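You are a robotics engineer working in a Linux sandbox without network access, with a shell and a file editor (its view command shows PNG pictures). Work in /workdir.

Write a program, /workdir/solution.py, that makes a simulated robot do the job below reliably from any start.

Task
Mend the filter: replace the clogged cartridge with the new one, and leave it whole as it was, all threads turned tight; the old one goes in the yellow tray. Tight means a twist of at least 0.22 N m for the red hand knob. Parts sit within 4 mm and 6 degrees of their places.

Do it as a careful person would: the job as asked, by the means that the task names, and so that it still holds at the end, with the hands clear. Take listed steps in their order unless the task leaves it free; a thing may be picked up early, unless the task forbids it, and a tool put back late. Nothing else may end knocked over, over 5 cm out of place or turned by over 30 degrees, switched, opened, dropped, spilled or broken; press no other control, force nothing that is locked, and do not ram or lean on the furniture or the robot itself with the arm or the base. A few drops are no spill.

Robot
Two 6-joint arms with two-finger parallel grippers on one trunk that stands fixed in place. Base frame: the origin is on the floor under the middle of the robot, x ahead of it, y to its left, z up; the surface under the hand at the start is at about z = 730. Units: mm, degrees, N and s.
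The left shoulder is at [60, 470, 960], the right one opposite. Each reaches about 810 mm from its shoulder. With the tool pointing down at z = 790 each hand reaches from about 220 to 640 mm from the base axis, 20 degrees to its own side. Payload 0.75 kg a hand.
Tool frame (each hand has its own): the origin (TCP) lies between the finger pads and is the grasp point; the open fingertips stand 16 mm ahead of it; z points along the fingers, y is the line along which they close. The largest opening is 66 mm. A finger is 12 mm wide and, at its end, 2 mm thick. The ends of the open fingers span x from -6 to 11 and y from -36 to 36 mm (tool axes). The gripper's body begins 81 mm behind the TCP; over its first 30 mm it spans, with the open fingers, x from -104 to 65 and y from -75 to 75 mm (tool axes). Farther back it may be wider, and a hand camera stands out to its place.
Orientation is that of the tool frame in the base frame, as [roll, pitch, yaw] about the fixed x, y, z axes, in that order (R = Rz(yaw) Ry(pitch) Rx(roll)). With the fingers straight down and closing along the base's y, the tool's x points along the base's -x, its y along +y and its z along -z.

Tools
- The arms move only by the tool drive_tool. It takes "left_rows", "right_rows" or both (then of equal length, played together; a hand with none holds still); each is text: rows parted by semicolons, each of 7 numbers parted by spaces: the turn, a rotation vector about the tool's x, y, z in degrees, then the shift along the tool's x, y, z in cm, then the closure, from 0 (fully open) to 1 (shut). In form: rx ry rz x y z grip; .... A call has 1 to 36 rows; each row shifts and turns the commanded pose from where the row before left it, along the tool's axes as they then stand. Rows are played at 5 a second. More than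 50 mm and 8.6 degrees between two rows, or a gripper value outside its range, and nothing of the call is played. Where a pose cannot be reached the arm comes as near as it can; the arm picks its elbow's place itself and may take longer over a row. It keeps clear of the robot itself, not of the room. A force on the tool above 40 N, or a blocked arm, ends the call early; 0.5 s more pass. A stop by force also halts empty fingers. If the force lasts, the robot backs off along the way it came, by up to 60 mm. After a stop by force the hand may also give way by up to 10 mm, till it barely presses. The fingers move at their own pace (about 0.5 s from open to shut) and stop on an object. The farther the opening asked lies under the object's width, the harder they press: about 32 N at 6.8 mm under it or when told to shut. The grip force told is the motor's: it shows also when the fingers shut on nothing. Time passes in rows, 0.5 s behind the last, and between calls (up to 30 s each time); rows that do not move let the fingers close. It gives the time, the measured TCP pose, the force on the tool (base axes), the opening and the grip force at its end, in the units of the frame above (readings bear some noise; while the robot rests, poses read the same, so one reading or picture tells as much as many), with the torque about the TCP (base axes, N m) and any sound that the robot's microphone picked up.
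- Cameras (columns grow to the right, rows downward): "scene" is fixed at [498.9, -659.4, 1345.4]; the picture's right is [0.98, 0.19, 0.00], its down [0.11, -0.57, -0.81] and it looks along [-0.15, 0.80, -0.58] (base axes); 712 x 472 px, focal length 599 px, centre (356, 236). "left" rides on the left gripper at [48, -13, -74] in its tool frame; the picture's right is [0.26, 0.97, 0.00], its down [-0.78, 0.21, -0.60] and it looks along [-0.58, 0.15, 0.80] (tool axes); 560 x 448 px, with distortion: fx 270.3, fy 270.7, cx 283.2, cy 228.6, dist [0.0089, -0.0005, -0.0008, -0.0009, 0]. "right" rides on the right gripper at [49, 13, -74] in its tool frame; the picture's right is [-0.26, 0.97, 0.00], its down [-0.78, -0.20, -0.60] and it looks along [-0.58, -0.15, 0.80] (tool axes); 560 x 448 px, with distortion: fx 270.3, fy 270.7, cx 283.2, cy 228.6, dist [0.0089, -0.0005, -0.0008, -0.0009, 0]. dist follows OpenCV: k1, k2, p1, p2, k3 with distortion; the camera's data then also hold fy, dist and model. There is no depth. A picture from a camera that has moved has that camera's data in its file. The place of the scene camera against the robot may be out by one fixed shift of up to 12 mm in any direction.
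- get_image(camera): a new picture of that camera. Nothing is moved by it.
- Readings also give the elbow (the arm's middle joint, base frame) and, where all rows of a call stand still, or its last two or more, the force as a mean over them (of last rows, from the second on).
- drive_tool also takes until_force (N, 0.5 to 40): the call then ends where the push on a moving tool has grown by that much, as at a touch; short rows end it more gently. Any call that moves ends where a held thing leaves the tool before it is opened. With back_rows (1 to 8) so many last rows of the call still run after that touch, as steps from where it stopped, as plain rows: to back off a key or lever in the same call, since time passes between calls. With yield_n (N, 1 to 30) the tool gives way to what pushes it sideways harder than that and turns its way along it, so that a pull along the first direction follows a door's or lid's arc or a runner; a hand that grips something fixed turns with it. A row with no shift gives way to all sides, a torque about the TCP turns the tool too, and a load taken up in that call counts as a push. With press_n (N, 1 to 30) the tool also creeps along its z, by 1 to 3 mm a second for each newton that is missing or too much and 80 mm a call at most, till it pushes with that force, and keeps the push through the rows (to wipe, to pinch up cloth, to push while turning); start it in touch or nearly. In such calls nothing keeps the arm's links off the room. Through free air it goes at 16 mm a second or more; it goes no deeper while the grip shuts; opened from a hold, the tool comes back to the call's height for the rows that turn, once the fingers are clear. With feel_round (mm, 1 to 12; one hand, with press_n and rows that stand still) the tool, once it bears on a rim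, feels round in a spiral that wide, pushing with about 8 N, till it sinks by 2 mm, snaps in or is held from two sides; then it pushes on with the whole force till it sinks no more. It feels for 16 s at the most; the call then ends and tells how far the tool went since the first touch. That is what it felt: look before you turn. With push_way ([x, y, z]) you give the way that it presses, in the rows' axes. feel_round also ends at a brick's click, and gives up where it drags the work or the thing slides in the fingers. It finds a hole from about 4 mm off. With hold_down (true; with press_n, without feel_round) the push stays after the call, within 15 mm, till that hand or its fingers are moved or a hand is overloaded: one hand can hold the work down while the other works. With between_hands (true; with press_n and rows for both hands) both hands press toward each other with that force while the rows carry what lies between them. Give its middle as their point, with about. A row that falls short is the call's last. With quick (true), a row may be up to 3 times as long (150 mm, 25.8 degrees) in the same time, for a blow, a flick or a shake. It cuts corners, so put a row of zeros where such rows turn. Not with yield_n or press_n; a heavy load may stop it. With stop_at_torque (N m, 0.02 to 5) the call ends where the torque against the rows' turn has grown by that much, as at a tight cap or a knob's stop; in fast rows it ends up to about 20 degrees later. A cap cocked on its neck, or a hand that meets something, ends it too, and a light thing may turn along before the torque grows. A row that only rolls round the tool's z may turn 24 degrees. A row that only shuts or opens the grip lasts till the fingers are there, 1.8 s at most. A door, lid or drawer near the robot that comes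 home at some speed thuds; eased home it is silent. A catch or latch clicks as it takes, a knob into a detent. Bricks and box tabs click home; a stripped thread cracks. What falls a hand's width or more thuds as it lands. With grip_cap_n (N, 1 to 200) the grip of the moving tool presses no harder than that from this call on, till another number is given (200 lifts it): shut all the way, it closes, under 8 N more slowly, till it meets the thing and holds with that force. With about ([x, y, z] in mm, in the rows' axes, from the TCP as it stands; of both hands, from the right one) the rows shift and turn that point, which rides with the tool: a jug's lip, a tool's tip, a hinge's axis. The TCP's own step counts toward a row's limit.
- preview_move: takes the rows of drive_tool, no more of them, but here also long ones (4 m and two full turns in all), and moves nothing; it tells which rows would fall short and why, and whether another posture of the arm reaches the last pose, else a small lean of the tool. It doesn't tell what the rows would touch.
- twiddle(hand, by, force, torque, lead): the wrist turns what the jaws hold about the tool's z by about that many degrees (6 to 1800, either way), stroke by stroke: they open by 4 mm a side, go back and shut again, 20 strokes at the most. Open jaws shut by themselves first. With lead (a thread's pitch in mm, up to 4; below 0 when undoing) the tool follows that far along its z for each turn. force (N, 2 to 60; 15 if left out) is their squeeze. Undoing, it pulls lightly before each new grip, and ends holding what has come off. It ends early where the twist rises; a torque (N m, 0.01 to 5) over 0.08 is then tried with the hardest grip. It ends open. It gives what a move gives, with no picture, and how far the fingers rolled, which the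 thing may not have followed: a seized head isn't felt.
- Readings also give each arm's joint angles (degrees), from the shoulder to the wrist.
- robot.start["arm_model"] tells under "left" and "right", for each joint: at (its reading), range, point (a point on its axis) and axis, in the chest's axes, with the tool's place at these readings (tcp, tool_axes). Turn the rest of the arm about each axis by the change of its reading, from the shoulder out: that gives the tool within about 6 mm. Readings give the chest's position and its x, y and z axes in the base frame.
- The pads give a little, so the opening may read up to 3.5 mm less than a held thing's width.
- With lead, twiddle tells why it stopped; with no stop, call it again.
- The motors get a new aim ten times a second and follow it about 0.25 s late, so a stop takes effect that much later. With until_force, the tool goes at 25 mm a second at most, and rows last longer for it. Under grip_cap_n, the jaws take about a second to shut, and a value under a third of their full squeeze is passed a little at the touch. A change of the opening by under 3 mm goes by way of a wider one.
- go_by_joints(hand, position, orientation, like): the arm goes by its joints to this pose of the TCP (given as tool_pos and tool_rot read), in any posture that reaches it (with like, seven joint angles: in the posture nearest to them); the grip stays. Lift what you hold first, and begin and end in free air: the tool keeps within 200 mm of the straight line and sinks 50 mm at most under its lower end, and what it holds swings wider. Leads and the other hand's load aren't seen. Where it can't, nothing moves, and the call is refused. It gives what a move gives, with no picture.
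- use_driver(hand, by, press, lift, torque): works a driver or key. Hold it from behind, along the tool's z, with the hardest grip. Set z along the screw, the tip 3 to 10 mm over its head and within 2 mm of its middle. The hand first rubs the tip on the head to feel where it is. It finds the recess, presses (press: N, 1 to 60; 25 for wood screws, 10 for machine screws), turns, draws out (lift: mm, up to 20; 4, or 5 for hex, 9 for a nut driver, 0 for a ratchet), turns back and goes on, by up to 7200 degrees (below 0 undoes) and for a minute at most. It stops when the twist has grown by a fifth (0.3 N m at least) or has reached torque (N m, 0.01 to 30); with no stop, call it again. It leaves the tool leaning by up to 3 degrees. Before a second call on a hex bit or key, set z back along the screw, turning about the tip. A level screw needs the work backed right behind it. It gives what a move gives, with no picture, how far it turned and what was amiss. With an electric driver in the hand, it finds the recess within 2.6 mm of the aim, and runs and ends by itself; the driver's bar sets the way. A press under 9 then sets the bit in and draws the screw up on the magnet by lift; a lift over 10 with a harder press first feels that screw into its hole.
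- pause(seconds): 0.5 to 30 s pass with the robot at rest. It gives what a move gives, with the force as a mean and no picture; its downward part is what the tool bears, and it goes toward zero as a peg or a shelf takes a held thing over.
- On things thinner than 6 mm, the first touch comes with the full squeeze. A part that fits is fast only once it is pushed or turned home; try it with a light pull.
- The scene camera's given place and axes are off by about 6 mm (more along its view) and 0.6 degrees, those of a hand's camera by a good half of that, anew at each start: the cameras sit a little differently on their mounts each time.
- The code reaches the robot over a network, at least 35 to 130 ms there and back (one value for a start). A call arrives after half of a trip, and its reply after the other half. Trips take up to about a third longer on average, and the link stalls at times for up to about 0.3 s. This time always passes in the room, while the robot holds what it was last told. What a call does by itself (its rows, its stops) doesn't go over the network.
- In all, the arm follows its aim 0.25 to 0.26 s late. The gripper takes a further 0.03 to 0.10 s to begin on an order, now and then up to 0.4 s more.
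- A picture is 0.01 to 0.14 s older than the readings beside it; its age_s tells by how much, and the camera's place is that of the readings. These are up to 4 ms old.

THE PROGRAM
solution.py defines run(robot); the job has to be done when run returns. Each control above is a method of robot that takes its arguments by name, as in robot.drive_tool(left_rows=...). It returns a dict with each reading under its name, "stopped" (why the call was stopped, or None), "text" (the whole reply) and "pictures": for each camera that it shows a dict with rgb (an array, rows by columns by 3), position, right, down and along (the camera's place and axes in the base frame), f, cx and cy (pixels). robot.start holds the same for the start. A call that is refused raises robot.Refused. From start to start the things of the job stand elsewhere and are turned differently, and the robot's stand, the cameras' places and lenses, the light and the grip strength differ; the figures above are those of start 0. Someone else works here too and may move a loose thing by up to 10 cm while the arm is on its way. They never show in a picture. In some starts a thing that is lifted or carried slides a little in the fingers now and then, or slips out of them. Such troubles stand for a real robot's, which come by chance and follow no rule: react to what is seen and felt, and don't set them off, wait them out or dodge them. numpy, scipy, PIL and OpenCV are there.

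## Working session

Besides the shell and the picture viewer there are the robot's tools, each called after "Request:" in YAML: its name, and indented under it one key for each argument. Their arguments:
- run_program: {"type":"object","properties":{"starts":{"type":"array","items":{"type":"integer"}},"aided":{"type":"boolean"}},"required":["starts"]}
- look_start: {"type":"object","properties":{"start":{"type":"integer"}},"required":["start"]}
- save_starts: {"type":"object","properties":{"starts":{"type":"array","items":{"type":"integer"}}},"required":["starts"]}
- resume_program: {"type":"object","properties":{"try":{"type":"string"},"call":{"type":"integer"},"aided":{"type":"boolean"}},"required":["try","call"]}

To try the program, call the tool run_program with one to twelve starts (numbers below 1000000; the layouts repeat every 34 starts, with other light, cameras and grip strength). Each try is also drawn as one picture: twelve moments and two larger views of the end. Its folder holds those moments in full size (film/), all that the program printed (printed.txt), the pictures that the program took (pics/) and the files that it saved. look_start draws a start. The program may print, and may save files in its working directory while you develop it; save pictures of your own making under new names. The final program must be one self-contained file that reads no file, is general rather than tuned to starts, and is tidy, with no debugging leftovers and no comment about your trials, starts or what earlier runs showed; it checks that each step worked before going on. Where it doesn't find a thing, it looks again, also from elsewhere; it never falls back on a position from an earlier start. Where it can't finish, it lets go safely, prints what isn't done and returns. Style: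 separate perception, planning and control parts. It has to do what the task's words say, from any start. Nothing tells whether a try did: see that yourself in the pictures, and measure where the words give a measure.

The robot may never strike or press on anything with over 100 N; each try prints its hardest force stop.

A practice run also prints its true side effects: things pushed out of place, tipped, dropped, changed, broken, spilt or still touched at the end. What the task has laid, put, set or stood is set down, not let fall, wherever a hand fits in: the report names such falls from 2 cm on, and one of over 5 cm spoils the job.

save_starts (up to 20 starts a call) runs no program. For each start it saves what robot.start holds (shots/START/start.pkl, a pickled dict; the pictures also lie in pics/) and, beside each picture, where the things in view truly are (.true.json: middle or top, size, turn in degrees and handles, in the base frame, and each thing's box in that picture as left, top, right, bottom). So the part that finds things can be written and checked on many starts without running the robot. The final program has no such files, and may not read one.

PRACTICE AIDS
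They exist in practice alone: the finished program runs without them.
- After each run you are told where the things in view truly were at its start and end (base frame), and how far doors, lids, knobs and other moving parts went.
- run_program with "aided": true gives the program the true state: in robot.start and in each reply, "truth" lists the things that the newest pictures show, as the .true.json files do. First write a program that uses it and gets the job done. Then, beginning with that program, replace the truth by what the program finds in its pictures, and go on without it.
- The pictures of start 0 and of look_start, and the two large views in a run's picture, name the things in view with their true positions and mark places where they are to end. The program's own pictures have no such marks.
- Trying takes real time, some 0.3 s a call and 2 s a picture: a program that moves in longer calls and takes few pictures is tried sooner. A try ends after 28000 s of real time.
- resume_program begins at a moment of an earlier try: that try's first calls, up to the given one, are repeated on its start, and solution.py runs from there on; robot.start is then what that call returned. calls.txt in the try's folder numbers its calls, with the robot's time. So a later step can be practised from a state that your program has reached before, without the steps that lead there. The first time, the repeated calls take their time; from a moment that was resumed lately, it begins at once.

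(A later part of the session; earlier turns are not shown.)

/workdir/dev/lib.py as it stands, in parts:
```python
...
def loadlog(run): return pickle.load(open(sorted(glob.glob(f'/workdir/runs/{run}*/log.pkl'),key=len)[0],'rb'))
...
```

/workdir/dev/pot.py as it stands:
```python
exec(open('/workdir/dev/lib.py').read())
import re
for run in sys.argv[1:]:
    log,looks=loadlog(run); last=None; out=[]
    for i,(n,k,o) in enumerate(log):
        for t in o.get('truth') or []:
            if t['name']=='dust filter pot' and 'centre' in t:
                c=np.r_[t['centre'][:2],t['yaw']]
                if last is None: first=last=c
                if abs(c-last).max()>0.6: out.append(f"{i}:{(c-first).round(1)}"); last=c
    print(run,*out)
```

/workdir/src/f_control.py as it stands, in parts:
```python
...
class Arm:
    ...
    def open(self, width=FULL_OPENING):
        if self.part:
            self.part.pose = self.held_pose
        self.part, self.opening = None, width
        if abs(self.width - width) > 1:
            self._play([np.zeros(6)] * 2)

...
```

Request:
run_program:
  starts: [43,46,17,26,42,23,30,5,11,14,15,18]
  aided: true

```text
start 43: the program ran to its end; ended at 429 s after 228 calls; force stops 0; side effects: none; picture: runs/016_start43/film.png
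truly, at the start (base frame, mm): new cartridge middle [330.0, -152.0, 784.0], turned -132.0 degrees; filter hood middle [420.0, 0.0, 834.0], turned -90.0 degrees; red hand knob middle [420.0, 0.0, 885.0], turned -90.0 degrees; clogged cartridge middle [420.0, 0.0, 804.0], turned -90.0 degrees; yellow tray top [420.0, 245.0, 746.0], turned -90.0 degrees; dust filter pot middle [420.0, 0.0, 813.0], turned -90.0 degrees; filter kit board middle [410.0, 0.0, 736.0], turned -90.0 degrees; yellow tray middle [420.0, 245.0, 757.0], turned -90.0 degrees
truly, at the end (base frame, mm): new cartridge middle [423.0, -1.0, 804.0], turned -113.0 degrees; filter hood middle [422.0, -1.0, 834.0], turned -91.0 degrees; red hand knob middle [422.0, -1.0, 885.0], turned -176.0 degrees; clogged cartridge middle [422.0, 242.0, 788.0], turned -89.0 degrees; yellow tray top [420.0, 245.0, 746.0], turned -90.0 degrees; yellow tray middle [420.0, 245.0, 757.0], turned -90.0 degrees; pad carton middle [115.0, -630.0, 738.0], turned -86.0 degrees
checkpoint find the kit call 0 t 0.0
checkpoint stand up the new cartridge call 0 t 0.0
checkpoint take off the knob call 70 t 130.6
checkpoint take off the hood call 82 t 152.3
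checkpoint put the old cartridge in the tray call 110 t 207.8
checkpoint fit the new cartridge call 133 t 245.7
checkpoint fit the hood call 155 t 280.6
checkpoint screw on the knob call 227 t 424.6
checkpoint clear the hands call 228 t 429.2
DONE

start 46: the program ran to its end; ended at 430 s after 239 calls; force stops 0; side effects: none; picture: runs/016_start46/film.png
truly, at the start (base frame, mm): new cartridge middle [386.0, -215.0, 784.0], turned 148.0 degrees; filter hood middle [420.0, 0.0, 834.0], turned -90.0 degrees; red hand knob middle [420.0, 0.0, 885.0], turned -90.0 degrees; clogged cartridge middle [420.0, 0.0, 804.0], turned -90.0 degrees; yellow tray top [420.0, 245.0, 746.0], turned -90.0 degrees; yellow tray middle [420.0, 245.0, 757.0], turned -90.0 degrees; dust filter pot middle [420.0, 0.0, 813.0], turned -90.0 degrees; filter kit board middle [410.0, 0.0, 736.0], turned -90.0 degrees
truly, at the end (base frame, mm): new cartridge middle [421.0, 1.0, 804.0], turned -172.0 degrees; filter hood middle [421.0, 1.0, 834.0], turned -92.0 degrees; red hand knob middle [421.0, 1.0, 885.0], turned -176.0 degrees; clogged cartridge middle [422.0, 243.0, 788.0], turned -110.0 degrees; yellow tray top [420.0, 245.0, 746.0], turned -90.0 degrees; yellow tray middle [420.0, 245.0, 757.0], turned -90.0 degrees
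checkpoint find the kit call 0 t 0.0
checkpoint stand up the new cartridge call 0 t 0.0
checkpoint take off the knob call 60 t 112.0
checkpoint take off the hood call 72 t 132.0
checkpoint put the old cartridge in the tray call 98 t 182.9
checkpoint fit the new cartridge call 118 t 216.2
checkpoint fit the hood call 168 t 282.0
checkpoint screw on the knob call 238 t 425.0
checkpoint clear the hands call 239 t 429.6
DONE

start 17: the program ran to its end; ended at 245 s after 130 calls; force stops 0; side effects: none; picture: runs/016_start17/film.png
truly, at the start (base frame, mm): new cartridge middle [435.0, -290.0, 784.0], turned -153.0 degrees; filter hood middle [420.0, 0.0, 834.0], turned -90.0 degrees; red hand knob middle [420.0, 0.0, 885.0], turned -90.0 degrees; clogged cartridge middle [420.0, 0.0, 804.0], turned -90.0 degrees; yellow tray top [420.0, 245.0, 746.0], turned -90.0 degrees; dust filter pot middle [420.0, 0.0, 813.0], turned -90.0 degrees; yellow tray middle [420.0, 245.0, 757.0], turned -90.0 degrees; filter kit board middle [410.0, 0.0, 736.0], turned -90.0 degrees
truly, at the end (base frame, mm): new cartridge middle [583.0, -273.0, 756.0], turned -88.0 degrees; filter hood middle [419.0, -147.0, 780.0], turned -101.0 degrees; red hand knob middle [331.0, -220.0, 754.0], turned 111.0 degrees; clogged cartridge middle [420.0, 242.0, 788.0], turned -98.0 degrees; yellow tray top [420.0, 245.0, 746.0], turned -90.0 degrees; yellow tray middle [420.0, 245.0, 757.0], turned -90.0 degrees; spindle leaflet middle [523.0, 730.0, 863.0], turned -90.0 degrees
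checkpoint find the kit call 0 t 0.0
checkpoint stand up the new cartridge call 0 t 0.0
checkpoint take off the knob call 58 t 110.3
checkpoint take off the hood call 70 t 132.0
checkpoint put the old cartridge in the tray call 96 t 183.4
104 fit the new cartridge: the new cartridge slipped out of the fingers
checkpoint trouble call 104 t 200.0
115 fit the new cartridge: there is no free place for the new cartridge
checkpoint trouble call 115 t 216.6
118 fit the new cartridge: there is no free place for the new cartridge
checkpoint trouble call 118 t 219.5
121 fit the new cartridge: there is no free place for the new cartridge
checkpoint trouble call 121 t 222.9
124 fit the new cartridge: there is no free place for the new cartridge
checkpoint trouble call 124 t 226.5
checkpoint letting go call 126 t 230.0
checkpoint letting go call 126 t 230.0
126 letting go: there is no free place for the new cartridge
checkpoint trouble call 126 t 230.0
checkpoint letting go call 126 t 230.0
checkpoint letting go call 129 t 241.7
checkpoint letting go call 130 t 245.4
Not done: fit the new cartridge

start 26: the program ran to its end; ended at 387 s after 201 calls; force stops 0; side effects: none; picture: runs/016_start26/film.png
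truly, at the start (base frame, mm): new cartridge middle [384.0, -208.0, 784.0], turned 51.0 degrees; filter hood middle [420.0, 0.0, 834.0], turned -90.0 degrees; red hand knob middle [420.0, 0.0, 885.0], turned -90.0 degrees; clogged cartridge middle [420.0, 0.0, 804.0], turned -90.0 degrees; yellow tray top [420.0, 245.0, 746.0], turned -90.0 degrees; dust filter pot middle [420.0, 0.0, 813.0], turned -90.0 degrees; filter kit board middle [410.0, 0.0, 736.0], turned -90.0 degrees; yellow tray middle [420.0, 245.0, 757.0], turned -90.0 degrees
truly, at the end (base frame, mm): new cartridge middle [422.0, 1.0, 804.0], turned 78.0 degrees; filter hood middle [421.0, 1.0, 834.0], turned -83.0 degrees; red hand knob middle [421.0, 0.0, 885.0], turned -177.0 degrees; clogged cartridge middle [422.0, 243.0, 788.0], turned -88.0 degrees; yellow tray top [420.0, 245.0, 746.0], turned -90.0 degrees; yellow tray middle [420.0, 245.0, 757.0], turned -90.0 degrees
checkpoint find the kit call 0 t 0.0
checkpoint stand up the new cartridge call 0 t 0.0
checkpoint take off the knob call 64 t 122.5
checkpoint take off the hood call 76 t 143.6
checkpoint put the old cartridge in the tray call 102 t 197.9
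checkpoint fit the new cartridge call 119 t 228.5
checkpoint fit the hood call 134 t 253.1
checkpoint screw on the knob call 200 t 382.1
checkpoint clear the hands call 201 t 386.7
DONE

start 42: the program ran to its end; ended at 444 s after 229 calls; force stops 0; side effects: none; picture: runs/016_start42/film.png
truly, at the start (base frame, mm): new cartridge middle [647.0, -208.0, 756.0], turned 90.0 degrees; filter hood middle [470.0, 50.0, 834.0], turned -90.0 degrees; red hand knob middle [470.0, 50.0, 885.0], turned -90.0 degrees; clogged cartridge middle [470.0, 50.0, 804.0], turned -90.0 degrees; yellow tray top [470.0, 295.0, 746.0], turned -90.0 degrees; dust filter pot middle [470.0, 50.0, 813.0], turned -90.0 degrees; filter kit board middle [460.0, 50.0, 736.0], turned -90.0 degrees; yellow tray middle [470.0, 295.0, 757.0], turned -90.0 degrees
truly, at the end (base frame, mm): new cartridge middle [471.0, 49.0, 804.0], turned 41.0 degrees; filter hood middle [472.0, 49.0, 834.0], turned -78.0 degrees; red hand knob middle [471.0, 50.0, 885.0], turned 154.0 degrees; clogged cartridge middle [473.0, 293.0, 788.0], turned -69.0 degrees; yellow tray top [470.0, 295.0, 746.0], turned -90.0 degrees; yellow tray middle [470.0, 295.0, 757.0], turned -90.0 degrees; pad carton middle [165.0, -580.0, 738.0], turned -86.0 degrees; blue mailer left inner wall middle [165.0, -686.0, 731.0], turned to 0.0 degrees (shut 90.0, open 0.0); blue mailer left wall top middle [165.0, -720.0, 731.0], turned to 0.0 degrees (shut 90.0, open 0.0)
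truly, parts that move: blue mailer left inner wall turns from 90 (shut) to 0 (open) degrees: 0 at the start, 0 to 0 on the way, 0 at the end; blue mailer left wall top turns from 90 (shut) to 0 (open) degrees: 0 at the start, 0 to 0 on the way, 0 at the end
checkpoint find the kit call 0 t 0.0
checkpoint stand up the new cartridge call 30 t 64.2
checkpoint take off the knob call 92 t 178.1
checkpoint take off the hood call 104 t 198.4
checkpoint put the old cartridge in the tray call 116 t 219.7
checkpoint fit the new cartridge call 146 t 270.8
checkpoint fit the hood call 164 t 298.2
checkpoint screw on the knob call 228 t 440.0
checkpoint clear the hands call 229 t 444.2
DONE

start 23: the program ran to its end; ended at 294 s after 169 calls; force stops 0; side effects: none; picture: runs/016_start23/film.png
truly, at the start (base frame, mm): new cartridge middle [534.0, -232.0, 784.0], turned 77.0 degrees; filter hood middle [470.0, 50.0, 834.0], turned -90.0 degrees; red hand knob middle [470.0, 50.0, 885.0], turned -90.0 degrees; clogged cartridge middle [470.0, 50.0, 804.0], turned -90.0 degrees; yellow tray top [470.0, 295.0, 746.0], turned -90.0 degrees; yellow tray middle [470.0, 295.0, 757.0], turned -90.0 degrees; dust filter pot middle [470.0, 50.0, 813.0], turned -90.0 degrees; filter kit board middle [460.0, 50.0, 736.0], turned -90.0 degrees
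truly, at the end (base frame, mm): new cartridge middle [470.0, 49.0, 804.0], turned 127.0 degrees; filter hood middle [469.0, 50.0, 834.0], turned -78.0 degrees; red hand knob middle [526.0, 203.0, 760.0], turned -40.0 degrees; clogged cartridge middle [470.0, 294.0, 788.0], turned -59.0 degrees; yellow tray top [470.0, 295.0, 746.0], turned -90.0 degrees; yellow tray middle [470.0, 295.0, 757.0], turned -90.0 degrees; pad carton middle [165.0, -580.0, 738.0], turned -86.0 degrees; blue mailer left inner wall middle [165.0, -686.0, 731.0], turned to 0.0 degrees (shut 90.0, open 0.0); blue mailer left wall top middle [165.0, -720.0, 731.0], turned to 0.0 degrees (shut 90.0, open 0.0)
truly, parts that move: blue mailer left inner wall turns from 90 (shut) to 0 (open) degrees: 0 at the start, 0 to 0 on the way, 0 at the end; blue mailer left wall top turns from 90 (shut) to 0 (open) degrees: 0 at the start, 0 to 0 on the way, 0 at the end
checkpoint find the kit call 0 t 0.0
checkpoint stand up the new cartridge call 0 t 0.0
55 take off the knob: the knob slipped out of the fingers
checkpoint trouble call 55 t 107.8
checkpoint take off the knob call 61 t 115.2
checkpoint take off the hood call 75 t 138.4
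checkpoint put the old cartridge in the tray call 88 t 160.8
112 fit the new cartridge: the new cartridge slipped out of the fingers
checkpoint trouble call 112 t 206.5
checkpoint fit the new cartridge call 137 t 245.3
checkpoint fit the hood call 154 t 271.7
154 screw on the knob: the knob is out of reach
checkpoint trouble call 154 t 271.7
157 screw on the knob: the knob is out of reach
checkpoint trouble call 157 t 274.9
160 screw on the knob: the knob is out of reach
checkpoint trouble call 160 t 278.6
163 screw on the knob: the knob is out of reach
checkpoint trouble call 163 t 282.3
166 screw on the knob: the knob is out of reach
checkpoint trouble call 166 t 286.3
checkpoint letting go call 168 t 289.8
checkpoint letting go call 168 t 289.8
checkpoint letting go call 168 t 289.8
checkpoint letting go call 168 t 289.8
checkpoint letting go call 168 t 289.8
checkpoint letting go call 169 t 293.6
Not done: screw on the knob

start 30: the program ran to its end; ended at 392 s after 202 calls; force stops 0; side effects: none; picture: runs/016_start30/film.png
truly, at the start (base frame, mm): new cartridge middle [495.0, -81.0, 784.0], turned -168.0 degrees; filter hood middle [470.0, 50.0, 834.0], turned -90.0 degrees; red hand knob middle [470.0, 50.0, 885.0], turned -90.0 degrees; clogged cartridge middle [470.0, 50.0, 804.0], turned -90.0 degrees; yellow tray top [470.0, 295.0, 746.0], turned -90.0 degrees; dust filter pot middle [470.0, 50.0, 813.0], turned -90.0 degrees; filter kit board middle [460.0, 50.0, 736.0], turned -90.0 degrees; yellow tray middle [470.0, 295.0, 757.0], turned -90.0 degrees
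truly, at the end (base frame, mm): new cartridge middle [471.0, 48.0, 804.0], turned -138.0 degrees; filter hood middle [471.0, 49.0, 834.0], turned -89.0 degrees; red hand knob middle [470.0, 49.0, 885.0], turned 49.0 degrees; clogged cartridge middle [472.0, 293.0, 788.0], turned -59.0 degrees; pad carton middle [165.0, -580.0, 738.0], turned -86.0 degrees; yellow tray middle [470.0, 295.0, 757.0], turned -90.0 degrees; blue mailer left inner wall middle [165.0, -686.0, 731.0], turned to 0.0 degrees (shut 90.0, open 0.0); blue mailer left wall top middle [165.0, -720.0, 731.0], turned to 0.0 degrees (shut 90.0, open 0.0)
truly, parts that move: blue mailer left inner wall turns from 90 (shut) to 0 (open) degrees: 0 at the start, 0 to 0 on the way, 0 at the end; blue mailer left wall top turns from 90 (shut) to 0 (open) degrees: 0 at the start, 0 to 0 on the way, 0 at the end
checkpoint find the kit call 0 t 0.0
checkpoint stand up the new cartridge call 0 t 0.0
checkpoint take off the knob call 56 t 110.8
checkpoint take off the hood call 68 t 132.2
checkpoint put the old cartridge in the tray call 80 t 153.9
checkpoint fit the new cartridge call 115 t 218.2
checkpoint fit the hood call 137 t 251.3
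checkpoint screw on the knob call 201 t 387.3
checkpoint clear the hands call 202 t 391.8
DONE

start 5: the program ran to its end; ended at 393 s after 192 calls; force stops 0; side effects: none; picture: runs/016_start5/film.png
truly, at the start (base frame, mm): new cartridge middle [489.0, -115.0, 784.0], turned -35.0 degrees; filter hood middle [420.0, 50.0, 834.0], turned -90.0 degrees; red hand knob middle [420.0, 50.0, 885.0], turned -90.0 degrees; clogged cartridge middle [420.0, 50.0, 804.0], turned -90.0 degrees; yellow tray top [420.0, 295.0, 746.0], turned -90.0 degrees; dust filter pot middle [420.0, 50.0, 813.0], turned -90.0 degrees; filter kit board middle [410.0, 50.0, 736.0], turned -90.0 degrees; yellow tray middle [420.0, 295.0, 757.0], turned -90.0 degrees
truly, at the end (base frame, mm): new cartridge middle [421.0, 49.0, 804.0], turned 151.0 degrees; filter hood middle [420.0, 49.0, 834.0], turned -109.0 degrees; red hand knob middle [420.0, 50.0, 885.0], turned -172.0 degrees; clogged cartridge middle [422.0, 293.0, 788.0], turned -79.0 degrees; yellow tray top [420.0, 295.0, 746.0], turned -90.0 degrees; yellow tray middle [420.0, 295.0, 757.0], turned -90.0 degrees; pad carton middle [115.0, -580.0, 738.0], turned -86.0 degrees; blue mailer left inner wall middle [115.0, -686.0, 731.0], turned to 0.0 degrees (shut 90.0, open 0.0)
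truly, parts that move: blue mailer left inner wall turns from 90 (shut) to 0 (open) degrees: 0 at the start, 0 to 0 on the way, 0 at the end
checkpoint find the kit call 0 t 0.0
checkpoint stand up the new cartridge call 0 t 0.0
checkpoint take off the knob call 59 t 113.9
checkpoint take off the hood call 71 t 135.7
checkpoint put the old cartridge in the tray call 83 t 157.0
checkpoint fit the new cartridge call 117 t 230.9
checkpoint fit the hood call 132 t 255.4
checkpoint screw on the knob call 191 t 389.0
checkpoint clear the hands call 192 t 393.4
DONE

start 11: the program ran to its end; ended at 377 s after 187 calls; force stops 0; side effects: none; picture: runs/016_start11/film.png
truly, at the start (base frame, mm): new cartridge middle [376.0, -360.0, 784.0], turned -53.0 degrees; filter hood middle [420.0, -50.0, 834.0], turned -90.0 degrees; red hand knob middle [420.0, -50.0, 885.0], turned -90.0 degrees; clogged cartridge middle [420.0, -50.0, 804.0], turned -90.0 degrees; yellow tray top [420.0, 195.0, 746.0], turned -90.0 degrees; yellow tray middle [420.0, 195.0, 757.0], turned -90.0 degrees; dust filter pot middle [420.0, -50.0, 813.0], turned -90.0 degrees; filter kit board middle [410.0, -50.0, 736.0], turned -90.0 degrees
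truly, at the end (base frame, mm): new cartridge middle [422.0, -49.0, 804.0], turned 17.0 degrees; filter hood middle [421.0, -49.0, 834.0], turned -90.0 degrees; red hand knob middle [421.0, -50.0, 885.0], turned -180.0 degrees; clogged cartridge middle [422.0, 195.0, 788.0], turned -110.0 degrees; yellow tray top [420.0, 195.0, 746.0], turned -90.0 degrees; yellow tray middle [420.0, 195.0, 757.0], turned -90.0 degrees; pad carton middle [115.0, -680.0, 738.0], turned -86.0 degrees
checkpoint find the kit call 0 t 0.0
checkpoint stand up the new cartridge call 0 t 0.0
checkpoint take off the knob call 55 t 109.4
checkpoint take off the hood call 67 t 132.0
checkpoint put the old cartridge in the tray call 94 t 185.1
checkpoint fit the new cartridge call 112 t 216.5
checkpoint fit the hood call 127 t 241.2
checkpoint screw on the knob call 186 t 372.3
checkpoint clear the hands call 187 t 376.6
DONE

start 14: the program ran to its end; ended at 442 s after 231 calls; force stops 0; side effects: none; picture: runs/016_start14/film.png
truly, at the start (base frame, mm): new cartridge middle [406.0, -117.0, 784.0], turned -112.0 degrees; filter hood middle [420.0, 50.0, 834.0], turned -90.0 degrees; red hand knob middle [420.0, 50.0, 885.0], turned -90.0 degrees; clogged cartridge middle [420.0, 50.0, 804.0], turned -90.0 degrees; yellow tray top [420.0, 295.0, 746.0], turned -90.0 degrees; yellow tray middle [420.0, 295.0, 757.0], turned -90.0 degrees; dust filter pot middle [420.0, 50.0, 813.0], turned -90.0 degrees; filter kit board middle [410.0, 50.0, 736.0], turned -90.0 degrees
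truly, at the end (base frame, mm): new cartridge middle [421.0, 49.0, 804.0], turned 77.0 degrees; filter hood middle [421.0, 49.0, 834.0], turned -99.0 degrees; red hand knob middle [420.0, 49.0, 885.0], turned -166.0 degrees; clogged cartridge middle [421.0, 295.0, 788.0], turned -77.0 degrees; yellow tray top [420.0, 295.0, 746.0], turned -90.0 degrees; yellow tray middle [420.0, 295.0, 757.0], turned -90.0 degrees; pad carton middle [115.0, -580.0, 738.0], turned -86.0 degrees; blue mailer left inner wall middle [115.0, -686.0, 731.0], turned to 0.0 degrees (shut 90.0, open 0.0)
truly, parts that move: blue mailer left inner wall turns from 90 (shut) to 0 (open) degrees: 0 at the start, 0 to 0 on the way, 0 at the end
checkpoint find the kit call 0 t 0.0
checkpoint stand up the new cartridge call 0 t 0.0
checkpoint take off the knob call 57 t 110.3
checkpoint take off the hood call 69 t 131.0
checkpoint put the old cartridge in the tray call 82 t 153.8
checkpoint fit the new cartridge call 131 t 245.4
138 fit the hood: the hood slipped out of the fingers
checkpoint trouble call 138 t 256.0
checkpoint fit the hood call 161 t 287.9
checkpoint screw on the knob call 230 t 437.2
checkpoint clear the hands call 231 t 441.6
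DONE

start 15: the program ran to its end; ended at 397 s after 198 calls; force stops 0; side effects: none; picture: runs/016_start15/film.png
truly, at the start (base frame, mm): new cartridge middle [477.0, -215.0, 784.0], turned -3.0 degrees; filter hood middle [420.0, -50.0, 834.0], turned -90.0 degrees; red hand knob middle [420.0, -50.0, 885.0], turned -90.0 degrees; clogged cartridge middle [420.0, -50.0, 804.0], turned -90.0 degrees; yellow tray top [420.0, 195.0, 746.0], turned -90.0 degrees; dust filter pot middle [420.0, -50.0, 813.0], turned -90.0 degrees; yellow tray middle [420.0, 195.0, 757.0], turned -90.0 degrees; filter kit board middle [410.0, -50.0, 736.0], turned -90.0 degrees
truly, at the end (base frame, mm): new cartridge middle [421.0, -49.0, 804.0], turned 47.0 degrees; filter hood middle [421.0, -49.0, 834.0], turned -92.0 degrees; red hand knob middle [420.0, -50.0, 885.0], turned -148.0 degrees; clogged cartridge middle [420.0, 194.0, 788.0], turned -102.0 degrees; yellow tray middle [420.0, 195.0, 757.0], turned -90.0 degrees; pad carton middle [115.0, -680.0, 738.0], turned -86.0 degrees
checkpoint find the kit call 0 t 0.0
checkpoint stand up the new cartridge call 0 t 0.0
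checkpoint take off the knob call 59 t 118.2
checkpoint take off the hood call 71 t 140.2
checkpoint put the old cartridge in the tray call 99 t 194.2
checkpoint fit the new cartridge call 120 t 231.2
checkpoint fit the hood call 135 t 254.9
checkpoint screw on the knob call 197 t 392.9
checkpoint clear the hands call 198 t 397.3
DONE

start 18: the program ran to its end; ended at 407 s after 210 calls; force stops 0; side effects: none; picture: runs/016_start18/film.png
truly, at the start (base frame, mm): new cartridge middle [384.0, -209.0, 784.0], turned -83.0 degrees; filter hood middle [420.0, -50.0, 834.0], turned -90.0 degrees; red hand knob middle [420.0, -50.0, 885.0], turned -90.0 degrees; clogged cartridge middle [420.0, -50.0, 804.0], turned -90.0 degrees; yellow tray top [420.0, 195.0, 746.0], turned -90.0 degrees; yellow tray middle [420.0, 195.0, 757.0], turned -90.0 degrees; dust filter pot middle [420.0, -50.0, 813.0], turned -90.0 degrees; filter kit board middle [410.0, -50.0, 736.0], turned -90.0 degrees
truly, at the end (base frame, mm): new cartridge middle [421.0, -49.0, 804.0], turned -82.0 degrees; filter hood middle [421.0, -50.0, 834.0], turned -89.0 degrees; red hand knob middle [420.0, -49.0, 885.0], turned -146.0 degrees; clogged cartridge middle [420.0, 193.0, 788.0], turned -35.0 degrees; yellow tray top [420.0, 195.0, 746.0], turned -90.0 degrees; yellow tray middle [420.0, 195.0, 757.0], turned -90.0 degrees; spindle leaflet middle [524.0, 680.0, 863.0], turned -90.0 degrees
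checkpoint find the kit call 0 t 0.0
checkpoint stand up the new cartridge call 0 t 0.0
checkpoint take off the knob call 60 t 116.6
checkpoint take off the hood call 73 t 139.2
checkpoint put the old cartridge in the tray call 101 t 191.2
checkpoint fit the new cartridge call 136 t 245.1
checkpoint fit the hood call 151 t 270.6
checkpoint screw on the knob call 209 t 402.9
checkpoint clear the hands call 210 t 407.1
DONE
```

```bash
cd /workdir; python3 dev/pot.py $(ls runs | grep -E '^016'); awk '$1>=96 && $1<=118' runs/016_start17/trace.txt | cut -c1-230
```

```text
016_start11 169:[1. 0. 0.] 170:[0. 0. 0.] 176:[1. 1. 0.] 183:[1. 0. 0.]
016_start14 28:[ 0. -1.  0.] 43:[0. 0. 0.] 49:[ 0. -1.  0.] 172:[ 1. -1.  0.] 213:[ 0. -1.  0.]
016_start15
016_start17 43:[0. 1. 0.]
016_start18 8:[-1.  0.  0.] 26:[0. 0. 1.] 31:[0. 1. 1.] 182:[0. 1. 0.]
016_start23
016_start26 184:[1. 0. 0.]
016_start30 53:[ 0. -1.  0.] 112:[ 1. -1.  0.] 155:[ 0. -1.  0.] 156:[0. 0. 0.] 172:[ 0. -1.  0.]
016_start42 179:[0. 1. 0.] 180:[0. 0. 0.] 204:[1. 0. 0.]
016_start43 169:[ 0. -1.  0.] 171:[0. 0. 0.] 183:[1. 0. 0.] 218:[ 1. -1. -1.] 222:[ 2. -1. -1.]
016_start46 209:[0. 1. 0.] 217:[1. 1. 0.]
016_start5
96   look l 1 b110/127 pl22/22 dq[ 0.2  0.4 -0.3 -0.2  2.7 -6.4] err[ 0.2 -0.2 -0.1  3.8  2.3 -0.1] pot[-0.5  0.4] y0.2 T(0 1 813 y-90 t0) 
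96   follow old cartridge True [ -0.1 242.4 788. ] tilt0 T(0 242 788 y-98 t0)
96   tray False [  0. 245. 742.] y0 T(0 245 757 y-90 t0)
96 == fit new cartridge
96 == fetch new cartridge right
96 == pick right new cartridge 
96 == park left
97 l t186.7 r13 p[-116.5  420.1 1032.1] q[  11.4  -22.7  118.1    0.9   81.5 -108.3] F[-0.4  0.1 -0.5] Tz-0.04 w66.0 tilt[ 0.5 -0.6]  
98 r t189.8 r13 p[  12.2 -290.   855.4] q[ 32.   16.8 109.9 -15.4  44.8 121.5] F[ 0.7 -0.4 -1.2] Tz0.02 w66.0 tilt[10.9 -4.1]  
99   look r 1 b139/160 pl9/9 dq[-1.  -0.1  0.2  3.1  1.5  0. ] err[ 0.   0.3 -0.2  0.7 -2.7 -0.4] pot[-0.5  0.4] y0.2 T(0 1 813 y-90 t0) 
99   follow new cartridge True [  14.7 -290.2  784.1] tilt0 T(15 -290 784 y-153 t0)
100 r t192.3 r9 p[  14.8 -288.7  813.1] q[ 32.2  22.1 111.6 -18.3  37.5 118.3] F[ 0.5 -0.1  0.3] Tz0.03 w66.0 tilt[11.4 -3.9]  
101   look r 1 b105/124 pl0/0 dq[-1.  -0.1  0.1  3.1  1.6  0.1] err[-0.   0.3 -0.2  0.4 -2.5 -0.5] pot[-0.5  0.4] y0.2 T(0 1 813 y-90 t0) 
101   follow new cartridge True [  14.9 -290.1  784.1] tilt0 T(15 -290 784 y-153 t0)
102 r t193.7 r3 p[  14.8 -288.6  813.1] q[ 32.2  22.1 111.6 -18.5  37.6 118.2] F[-0.3 -0.8  0.6] Tz-0.01 w51.5 tilt[11.5 -4.1]  
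102 == lift_off right
103 r t195.9 r8 p[  14.1 -288.9  840.7] q[ 32.2  18.7 110.4 -17.   42.5 120.4] F[ 0.4  0.2 -1.6] Tz0.03 w51.5 held[  14.2 -289.4  769.3][0.3 0.3]  
103 == bring_over_stud right
104 r t200.0 r20 p[  3.5  -7.5 963.6] q[ 55.5  45.1  39.2  -9.1  84.  155.1] F[ 6.4 10.2  2.8] Tz-0.04 w41.9 tilt[10.4  4.6]  stopped in row 18 (right hand): the held thing left the tool; the commanded pose is now the measured one
104 !!! fit the new cartridge: the new cartridge slipped out of the fingers
104 == recover
104 == come_clear
105 r t200.8 r1 p[  4.4  -9.5 962.9] q[ 55.4  45.1  39.3  -9.6  84.2 154.9] F[-0.8 -1.  -2.9] Tz-0.05 w41.9 tilt[10.5  4.1]  
106 r t201.9 r2 p[  4.9 -10.2 963.5] q[ 55.4  45.   39.3  -9.7  84.2 154.6] F[2.2 2.6 0.2] Tz0.01 w66.0 tilt[10.7  4. ]  
107 r t204.3 r8 p[   4.8  -14.  1009.7] q[ 55.5  46.9  27.  -10.5  94.1 155.2] F[6.5 8.6 4. ] Tz0.01 w66.0 tilt[11.6  3.9]  
108   look r 1 b226/248 pl24/34 dq[-1.  -0.1  0.1  3.1  1.6  0.1] err[-0.   0.1 -0.1 -0.  -3.8  0.2] pot[-0.2  0.6] y0.5 T(0 1 813 y-90 t0) 
108   find_pot True [ -0.2   1.1 742. ] y0.2 T(0 1 813 y-90 t0)
108   follow new cartridge False False T(163 -262 757 y-89 t90)
108   find_pot True [ -0.1   1.  742. ] y0.3 T(0 1 813 y-90 t0)
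108   follow new cartridge False False T(163 -262 757 y-89 t90)
108   find new cartridge True [ 163.5 -263.   756.5] tilt92 y-0 T(163 -262 757 y-89 t90)
108 == fit new cartridge
108 == fetch new cartridge right
108 == pass_on new cartridge right
108 == pick right new cartridge 
108 == park left
109 r t208.9 r16 p[ 137.1 -259.6  815.8] q[ 30.4  32.9  98.5 -45.   22.2 114.6] F[ 1.7  0.9 -1.2] Tz0.03 w66.0 tilt[31.8  0.2]  
110   look r 1 b47/63 pl0/0 dq[-1.  -0.1  0.1  3.1  1.6  0. ] err[ 0.2  0.3 -0.3  1.9 -3.  -1.1] pot[-0.1  1. ] y0.3 T(0 1 813 y-90 t0) 
110   follow new cartridge True [ 163.2 -262.2  755.8] tilt89 T(163 -262 757 y-89 t90)
111 r t211.7 r10 p[ 138.1 -262.2  758.2] q[ 30.4  39.9 101.3 -76.6  15.6  84. ] F[-0.2  0.1 -0.1] Tz-0.03 w66.0 tilt[34.3  0.8]  
112   look r 0 b14/33 pl0/0 dq[-1.  -0.1  0.1  3.1  1.6  0. ] err[ 0.2  0.3 -0.3  1.9 -3.  -1.1] pot[-0.1  1. ] y0.3 T(0 1 813 y-90 t0) 
112   follow new cartridge True [ 164.1 -262.4  757.2] tilt92 T(163 -262 757 y-89 t90)
113 r t213.1 r4 p[ 136.  -263.3  756.7] q[ 29.6  39.8  99.7 -59.1  15.8 102.6] F[ 1.6  1.3 -2.6] Tz0.03 w66.0 tilt[31.3  1. ]  
114 r t214.4 r3 p[ 135.4 -263.   756.5] q[ 29.6  39.8  99.6 -57.6  15.9 103.9] F[-0.4 -1.  -0.4] Tz-0.03 w52.1 tilt[31.   1.1]  
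114 == lift_off right
115 r t216.6 r8 p[ 133.  -263.5  783.7] q[ 29.6  35.8 100.  -47.6  18.4 114.6] F[ 1.   0.6 -1.4] Tz-0.05 w52.1 held[ 119.3 -263.9  785.8][57.2  1.9]  
115 == lay_aside right
115 !!! fit the new cartridge: there is no free place for the new cartridge
115 == recover
115 == come_clear
116 r t217.3 r1 p[ 133.2 -263.6  783.7] q[ 29.6  35.8 100.  -47.6  18.5 114.7] F[ 0.7  0.6 -1.1] Tz0.02 w52.1 held[ 119.5 -264.   785.9][57.2  1.9]  
116 == lift_off right
117 r t219.5 r8 p[ 132.3 -263.9  812.7] q[ 29.6  32.   99.9 -40.4  21.6 122.1] F[ 0.   0.6 -0.9] Tz-0.05 w52.1 held[ 118.7 -264.3  815. ][57.2  1.8]  
118   look r 0 b15/29 pl0/8 dq[-1.  -0.1  0.1  3.1  1.6  0. ] err[ 0.2  0.3 -0.3  1.9 -3.  -1.1] pot[-0.1  1. ] y0.3 T(0 1 813 y-90 t0) hold[ 1.4  0.9 -1.9] lean125.1,-0.5 mid[ 161.5 -263.6  813.4] T(160 -262 813 y-89 t90)
118   find_pot False [ -0.1   1.  742. ] y0.3 T(0 1 813 y-90 t0)
118 == fit new cartridge
118 == fetch new cartridge right
118 == pass_on new cartridge right
118 == lay_aside right
118 !!! fit the new cartridge: there is no free place for the new cartridge
118 == recover
118 == come_clear
```

```bash
cd /workdir; awk '($1>=50 && $1<=62) || ($1>=154 && $1<=157)' runs/016_start23/trace.txt | cut -c1-230
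```

```text
50 l t95.5 r4 p[  0.1  -0.7 899.8] q[  45.2   55.8   30.4   -1.3   92.1 -171.2] F[ 7.9 -6.9  1.4] Tz-0.03 w52.4 tilt[ 3.9 -3.8]  
51 l t97.0 r3 p[  0.1  -0.8 899.8] q[  45.1   55.8   30.4   -1.2   92.1 -171.2] F[ 7.  -8.1  3.4] Tz-0.01 w36.7 tilt[ 3.8 -3.9]  
52 l t100.8 r16 p[ -0.2  -1.1 899.9] q[ 45.2  55.9  30.3  -1.3  92.2 164.7] F[-2.8  3.5  0.2] Tz0.03 w37.1 held[ -0.2  -0.  879.9][-1.3 -0.9]  
52 == comes_free left
53 l t102.6 r6 p[ -1.   -0.  908.2] q[ 45.2  54.6  31.1  -1.3  92.1 164.9] F[ 5.5 -4.6 -1.5] Tz0.01 w37.1 held[ -0.9   0.9 888.2][-1.6 -0.6]  
53 == lift_off left
54 l t103.8 r3 p[ -1.9   0.4 912.2] q[ 45.2  55.2  29.2  -1.2  94.  165. ] F[-6.4  7.7 -2.4] Tz0.03 w37.1 held[ -1.9   1.5 892.1][-1.2 -0.9]  
54 == stand_aside left  
54 == hover left [ 30. 130. 742.]
55 l t107.8 r15 p[ 30.4 131.  800.9] q[ 31.9  45.4  69.8   1.6  63.2 157.7] F[-0.6 -0.2  0.5] Tz-0.01 w25.5 tilt[ 3.4 -4.8]  heard: thud | stopped in row 15 (left hand): the held thing left the tool; the commanded pose is now the 
55 !!! take off the knob: the knob slipped out of the fingers
55 == recover
55 == come_clear
56 l t108.6 r1 p[ 26.6 133.1 796.1] q[ 31.9  45.4  70.8   1.7  62.8 157.7] F[ 8.8 -5.2 -2.2] Tz-0.01 w25.5 tilt[ 2.9 -4.5]  
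57 l t110.2 r2 p[ 26.1 133.3 795.8] q[ 31.9  45.3  71.    1.7  62.6 157.7] F[-0.1  0.1 -0.2] Tz0.00 w65.3 tilt[ 2.9 -4.5]  
58 l t112.3 r7 p[ 21.7 136.2 837.7] q[ 31.9  40.5  71.2   1.6  67.1 158. ] F[-1.6  1.2 -2.8] Tz-0.03 w65.3 tilt[ 3.  -4.6]  
59   look l 1 b91/111 pl27/35 dq[ 0.  -2.2  3.   1.3 -5.1 -0.6] err[ 0.2  0.1  0.3 -1.7  4.3 -4.8] pot[-0.2 -0.1] y0.2 T(0 0 813 y-90 t0) 
59   find_pot True [ -0.1  -0.1 742. ] y0.2 T(0 0 813 y-90 t0)
59   follow knob False False T(56 153 760 y-40 t90)
59   find knob False [ 29.9 131.7 792.9] tilt1 y91 T(56 153 760 y-40 t90)
59 == search knob
59 == park right
60 l t115.2 r9 p[ 37.2 145.5 963.8] q[ 27.2  26.1  73.3  11.1  68.4 143.7] F[ 3.6 -1.2 -0.4] Tz-0.03 w65.3 tilt[  9.5 -16.9]  
61   look l 1 b158/186 pl52/62 dq[-0.1 -1.7  2.3  1.5 -4.9 -0.7] err[ 0.4 -0.1 -0.1 -3.6  5.1 -2.3] pot[-0.3 -0.3] y0.0 T(0 0 813 y-90 t0) 
61   follow knob False False T(56 153 760 y-40 t90)
61   find knob True [ 55.4 153.3 759.1] tilt92 y-51 T(56 153 760 y-40 t90)
61 == take_off knob
61 == take_off hood
61 == fetch hood left
61 == pick left hood 
61 == park right
62 l t118.3 r10 p[  0.8   0.9 904.5] q[ 43.5  47.4  46.7   4.   79.3 153. ] F[ 0.9 -0.4 -0.2] Tz-0.01 w65.3 tilt[  4.2 -10.9]  
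154   look l 1 b153/173 pl18/18 dq[-0.4 -0.6  0.2  1.4 -3.7 -1.1] err[  0.3  -0.1   0.2 -10.3   5.2  -4.8] pot[-0.8  0.1] y0.1 T(0 0 813 y-90 t0) 
154   follow hood True [ -1.5   0.3 834. ] tilt0 T(-1 0 834 y-78 t0)
154   stud [ -0.9   0.2 742. ] play [ 0.7 -0.1 -0. ]
154 == screw_on_knob
154 == fetch knob left
154 == pass_on knob left
154 !!! screw on the knob: the knob is out of reach
154 == recover
154 == come_clear
155 l t272.9 r1 p[ -0.   -1.5 903.7] q[ 43.4  49.   43.4   4.6  81.5 154. ] F[ 4.8 -3.7  0.1] Tz0.01 w66.0 tilt[  3.5 -10.9]  
156 l t274.9 r7 p[  0.4  -2.1 940.2] q[ 43.4  50.7  33.1   4.4  90.6 155. ] F[-4.3  4.3 -3.3] Tz0.01 w66.0 tilt[  3.2 -10.4]  
157   look l 1 b192/212 pl21/22 dq[-0.4 -0.5  0.1  1.4 -3.6 -1.1] err[  0.4  -0.2   0.2 -11.2   5.8  -5.2] pot[-0.7 -0.3] y0.0 T(0 0 813 y-90 t0) 
157   find_pot False [ -0.7  -0.3 742. ] y0.0 T(0 0 813 y-90 t0)
157   follow hood True [ -1.4  -0.3 835.1] tilt0 T(-1 0 834 y-78 t0)
157 == screw_on_knob
157 == fetch knob left
157 == pass_on knob left
157 !!! screw on the knob: the knob is out of reach
157 == recover
157 == come_clear
```

```bash
cd /workdir; grep -h -B1 -A14 'slipped out' runs/01[456]*/trace.txt | grep -E 'slipped|left the tool|find (knob|hood|new|old)|follow (knob|hood|new|old)' | cut -c1-150 | awk '/left the tool/{print ""; print substr($0,1,60); next} {print}' | head -70
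cat > /tmp/b.py <<'EOF'
exec(open('/workdir/dev/lib.py').read())
import os
for run in sorted(os.listdir('/workdir/runs')):
    if run<'013': continue
    try: log,looks=loadlog(run)
    except Exception: continue
    seq=[]
    for i,(n,k,o) in enumerate(log):
        for t in o.get('truth') or []:
            if t['name']=='new cartridge' and 'centre' in t:
                v=int(round(t['tilt']/30)*30)
                if not seq or seq[-1]!=v: seq.append(v)
    if seq!=[0]: print(run,seq)
print(t)
EOF
python3 /tmp/b.py
```

```text
140 l t264.7 r16 p[-78.8 120.1 968.4] q[ 35.9   6.4 100.1   3.1  63.  157. ] F[ 4.9 -3.9  0.2] Tz0.03 w0.0 tilt[ 5.6 -9.7]  stopped in row 8 (left han
140 !!! fit the hood: the hood slipped out of the fingers
144   find hood True [-82.6 106.7 780.8] tilt0 y-0 T(-80 104 786 y-69 t7)
103 l t197.2 r15 p[ -2.   -0.  905.6] q[45.3 53.1 34.4  0.9 89.7 11.4] F[ 4.8 -4.7  1.7] Tz0.01 w0.0 tilt[ 2.7 -3. ]  stopped in row 9 (left hand): th
103 !!! take off the knob: the knob slipped out of the fingers
107   find knob False [ -0.4  -0.1 893. ] tilt0 y13 T(-19 -33 892 y-100 t0)
109   find knob False [-19.8 -32.9 893. ] tilt0 y13 T(-19 -33 892 y-100 t0)
59 r t112.0 r15 p[-21.3  11.1 905.4] q[ 53.   53.3  33.5   5.5  90.2 -45.2] F[-16.7  -9.5  -2.4] Tz0.03 w0.0 tilt[0.5 3.6]  stopped in row 7 (right ha
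59 !!! take off the knob: the knob slipped out of the fingers
63   find knob True [  0.6  -0.7 892. ] tilt0 y-61 T(2 0 892 y-150 t0)
22 r t46.2 r8 p[ -33.8 -206.7  796.8] q[  8.1  36.5  98.8  37.   66.  -45. ] F[-1.3  0.9  0.3] Tz0.01 w41.9 tilt[-17.3  32.3]  stopped in row 8 (right
22 !!! stand up the new cartridge: the new cartridge slipped out of the fingers
26   follow new cartridge False False T(-44 -187 768 y28 t90)
26   find new cartridge True [ -44.  -187.   766.8] tilt90 y119 T(-44 -187 768 y28 t90)
66 r t130.5 r12 p[ -1.4  -0.1 965.7] q[ 51.9  33.4  59.6  -6.2  75.4 157.2] F[3.  2.8 1.4] Tz-0.05 w27.7 tilt[10.2  5.7]  stopped in row 10 (right han
66 !!! take off the hood: the hood slipped out of the fingers
70   follow hood True [ -1.2   0.5 833.1] tilt0 T(0 0 834 y-91 t0)
138 l t256.0 r8 p[-77.4 115.7 854.1] q[  50.7   15.8  111.4   -9.8   40.8 -158.1] F[-0.6  0.2  0.6] Tz-0.04 w27.5 tilt[10.4 -6.6]  stopped in row 8 (l
138 !!! fit the hood: the hood slipped out of the fingers
142   follow hood True [-77.8 116.1 783.2] tilt2 T(-77 115 780 y-87 t0)
104 r t200.0 r20 p[  3.5  -7.5 963.6] q[ 55.5  45.1  39.2  -9.1  84.  155.1] F[ 6.4 10.2  2.8] Tz-0.04 w41.9 tilt[10.4  4.6]  stopped in row 18 (right
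104 !!! fit the new cartridge: the new cartridge slipped out of the fingers
108   follow new cartridge False False T(163 -262 757 y-89 t90)
108   follow new cartridge False False T(163 -262 757 y-89 t90)
108   find new cartridge True [ 163.5 -263.   756.5] tilt92 y-0 T(163 -262 757 y-89 t90)
55 l t107.8 r15 p[ 30.4 131.  800.9] q[ 31.9  45.4  69.8   1.6  63.2 157.7] F[-0.6 -0.2  0.5] Tz-0.01 w25.5 tilt[ 3.4 -4.8]  heard: thud | stopped in 
55 !!! take off the knob: the knob slipped out of the fingers
59   follow knob False False T(56 153 760 y-40 t90)
59   find knob False [ 29.9 131.7 792.9] tilt1 y91 T(56 153 760 y-40 t90)
61   follow knob False False T(56 153 760 y-40 t90)
112 l t206.5 r16 p[-156.1  -46.5  963.6] q[ 58.5  30.8  64.3   4.5  78.7 150.5] F[ 2.9 -4.3  1.9] Tz-0.00 w41.8 tilt[  0.9 -11.5]  stopped in row 8 (l
112 !!! fit the new cartridge: the new cartridge slipped out of the fingers
116   follow new cartridge False False T(-176 -72 772 y110 t0)
116   find new cartridge True [-176.8  -71.9  771.4] tilt0 y0 T(-176 -72 772 y110 t0)
013_start4 [90]
014_start27 [90, 0]
014_start4 [90, 0]
014_start7 [90, 0]
014_start8 [90, 0]
015_start1 [90, 0]
015_start10 [90, 0]
015_start8 [90, 0]
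016_start17 [0, 90]
016_start42 [90, 0]
{'name': 'blue mailer left inner wall', 'centre': [115.0, -686.0, 731.0], 'handles': [[115.0, -663.0, 731.0]], 'moves': 'turns', 'axis': [1.0, 0.0, 0.0], 'pivot': [115.0, -717.0, 731.0], 'now': 0.0, 'shut_open': [90.0, 0.0]}
```

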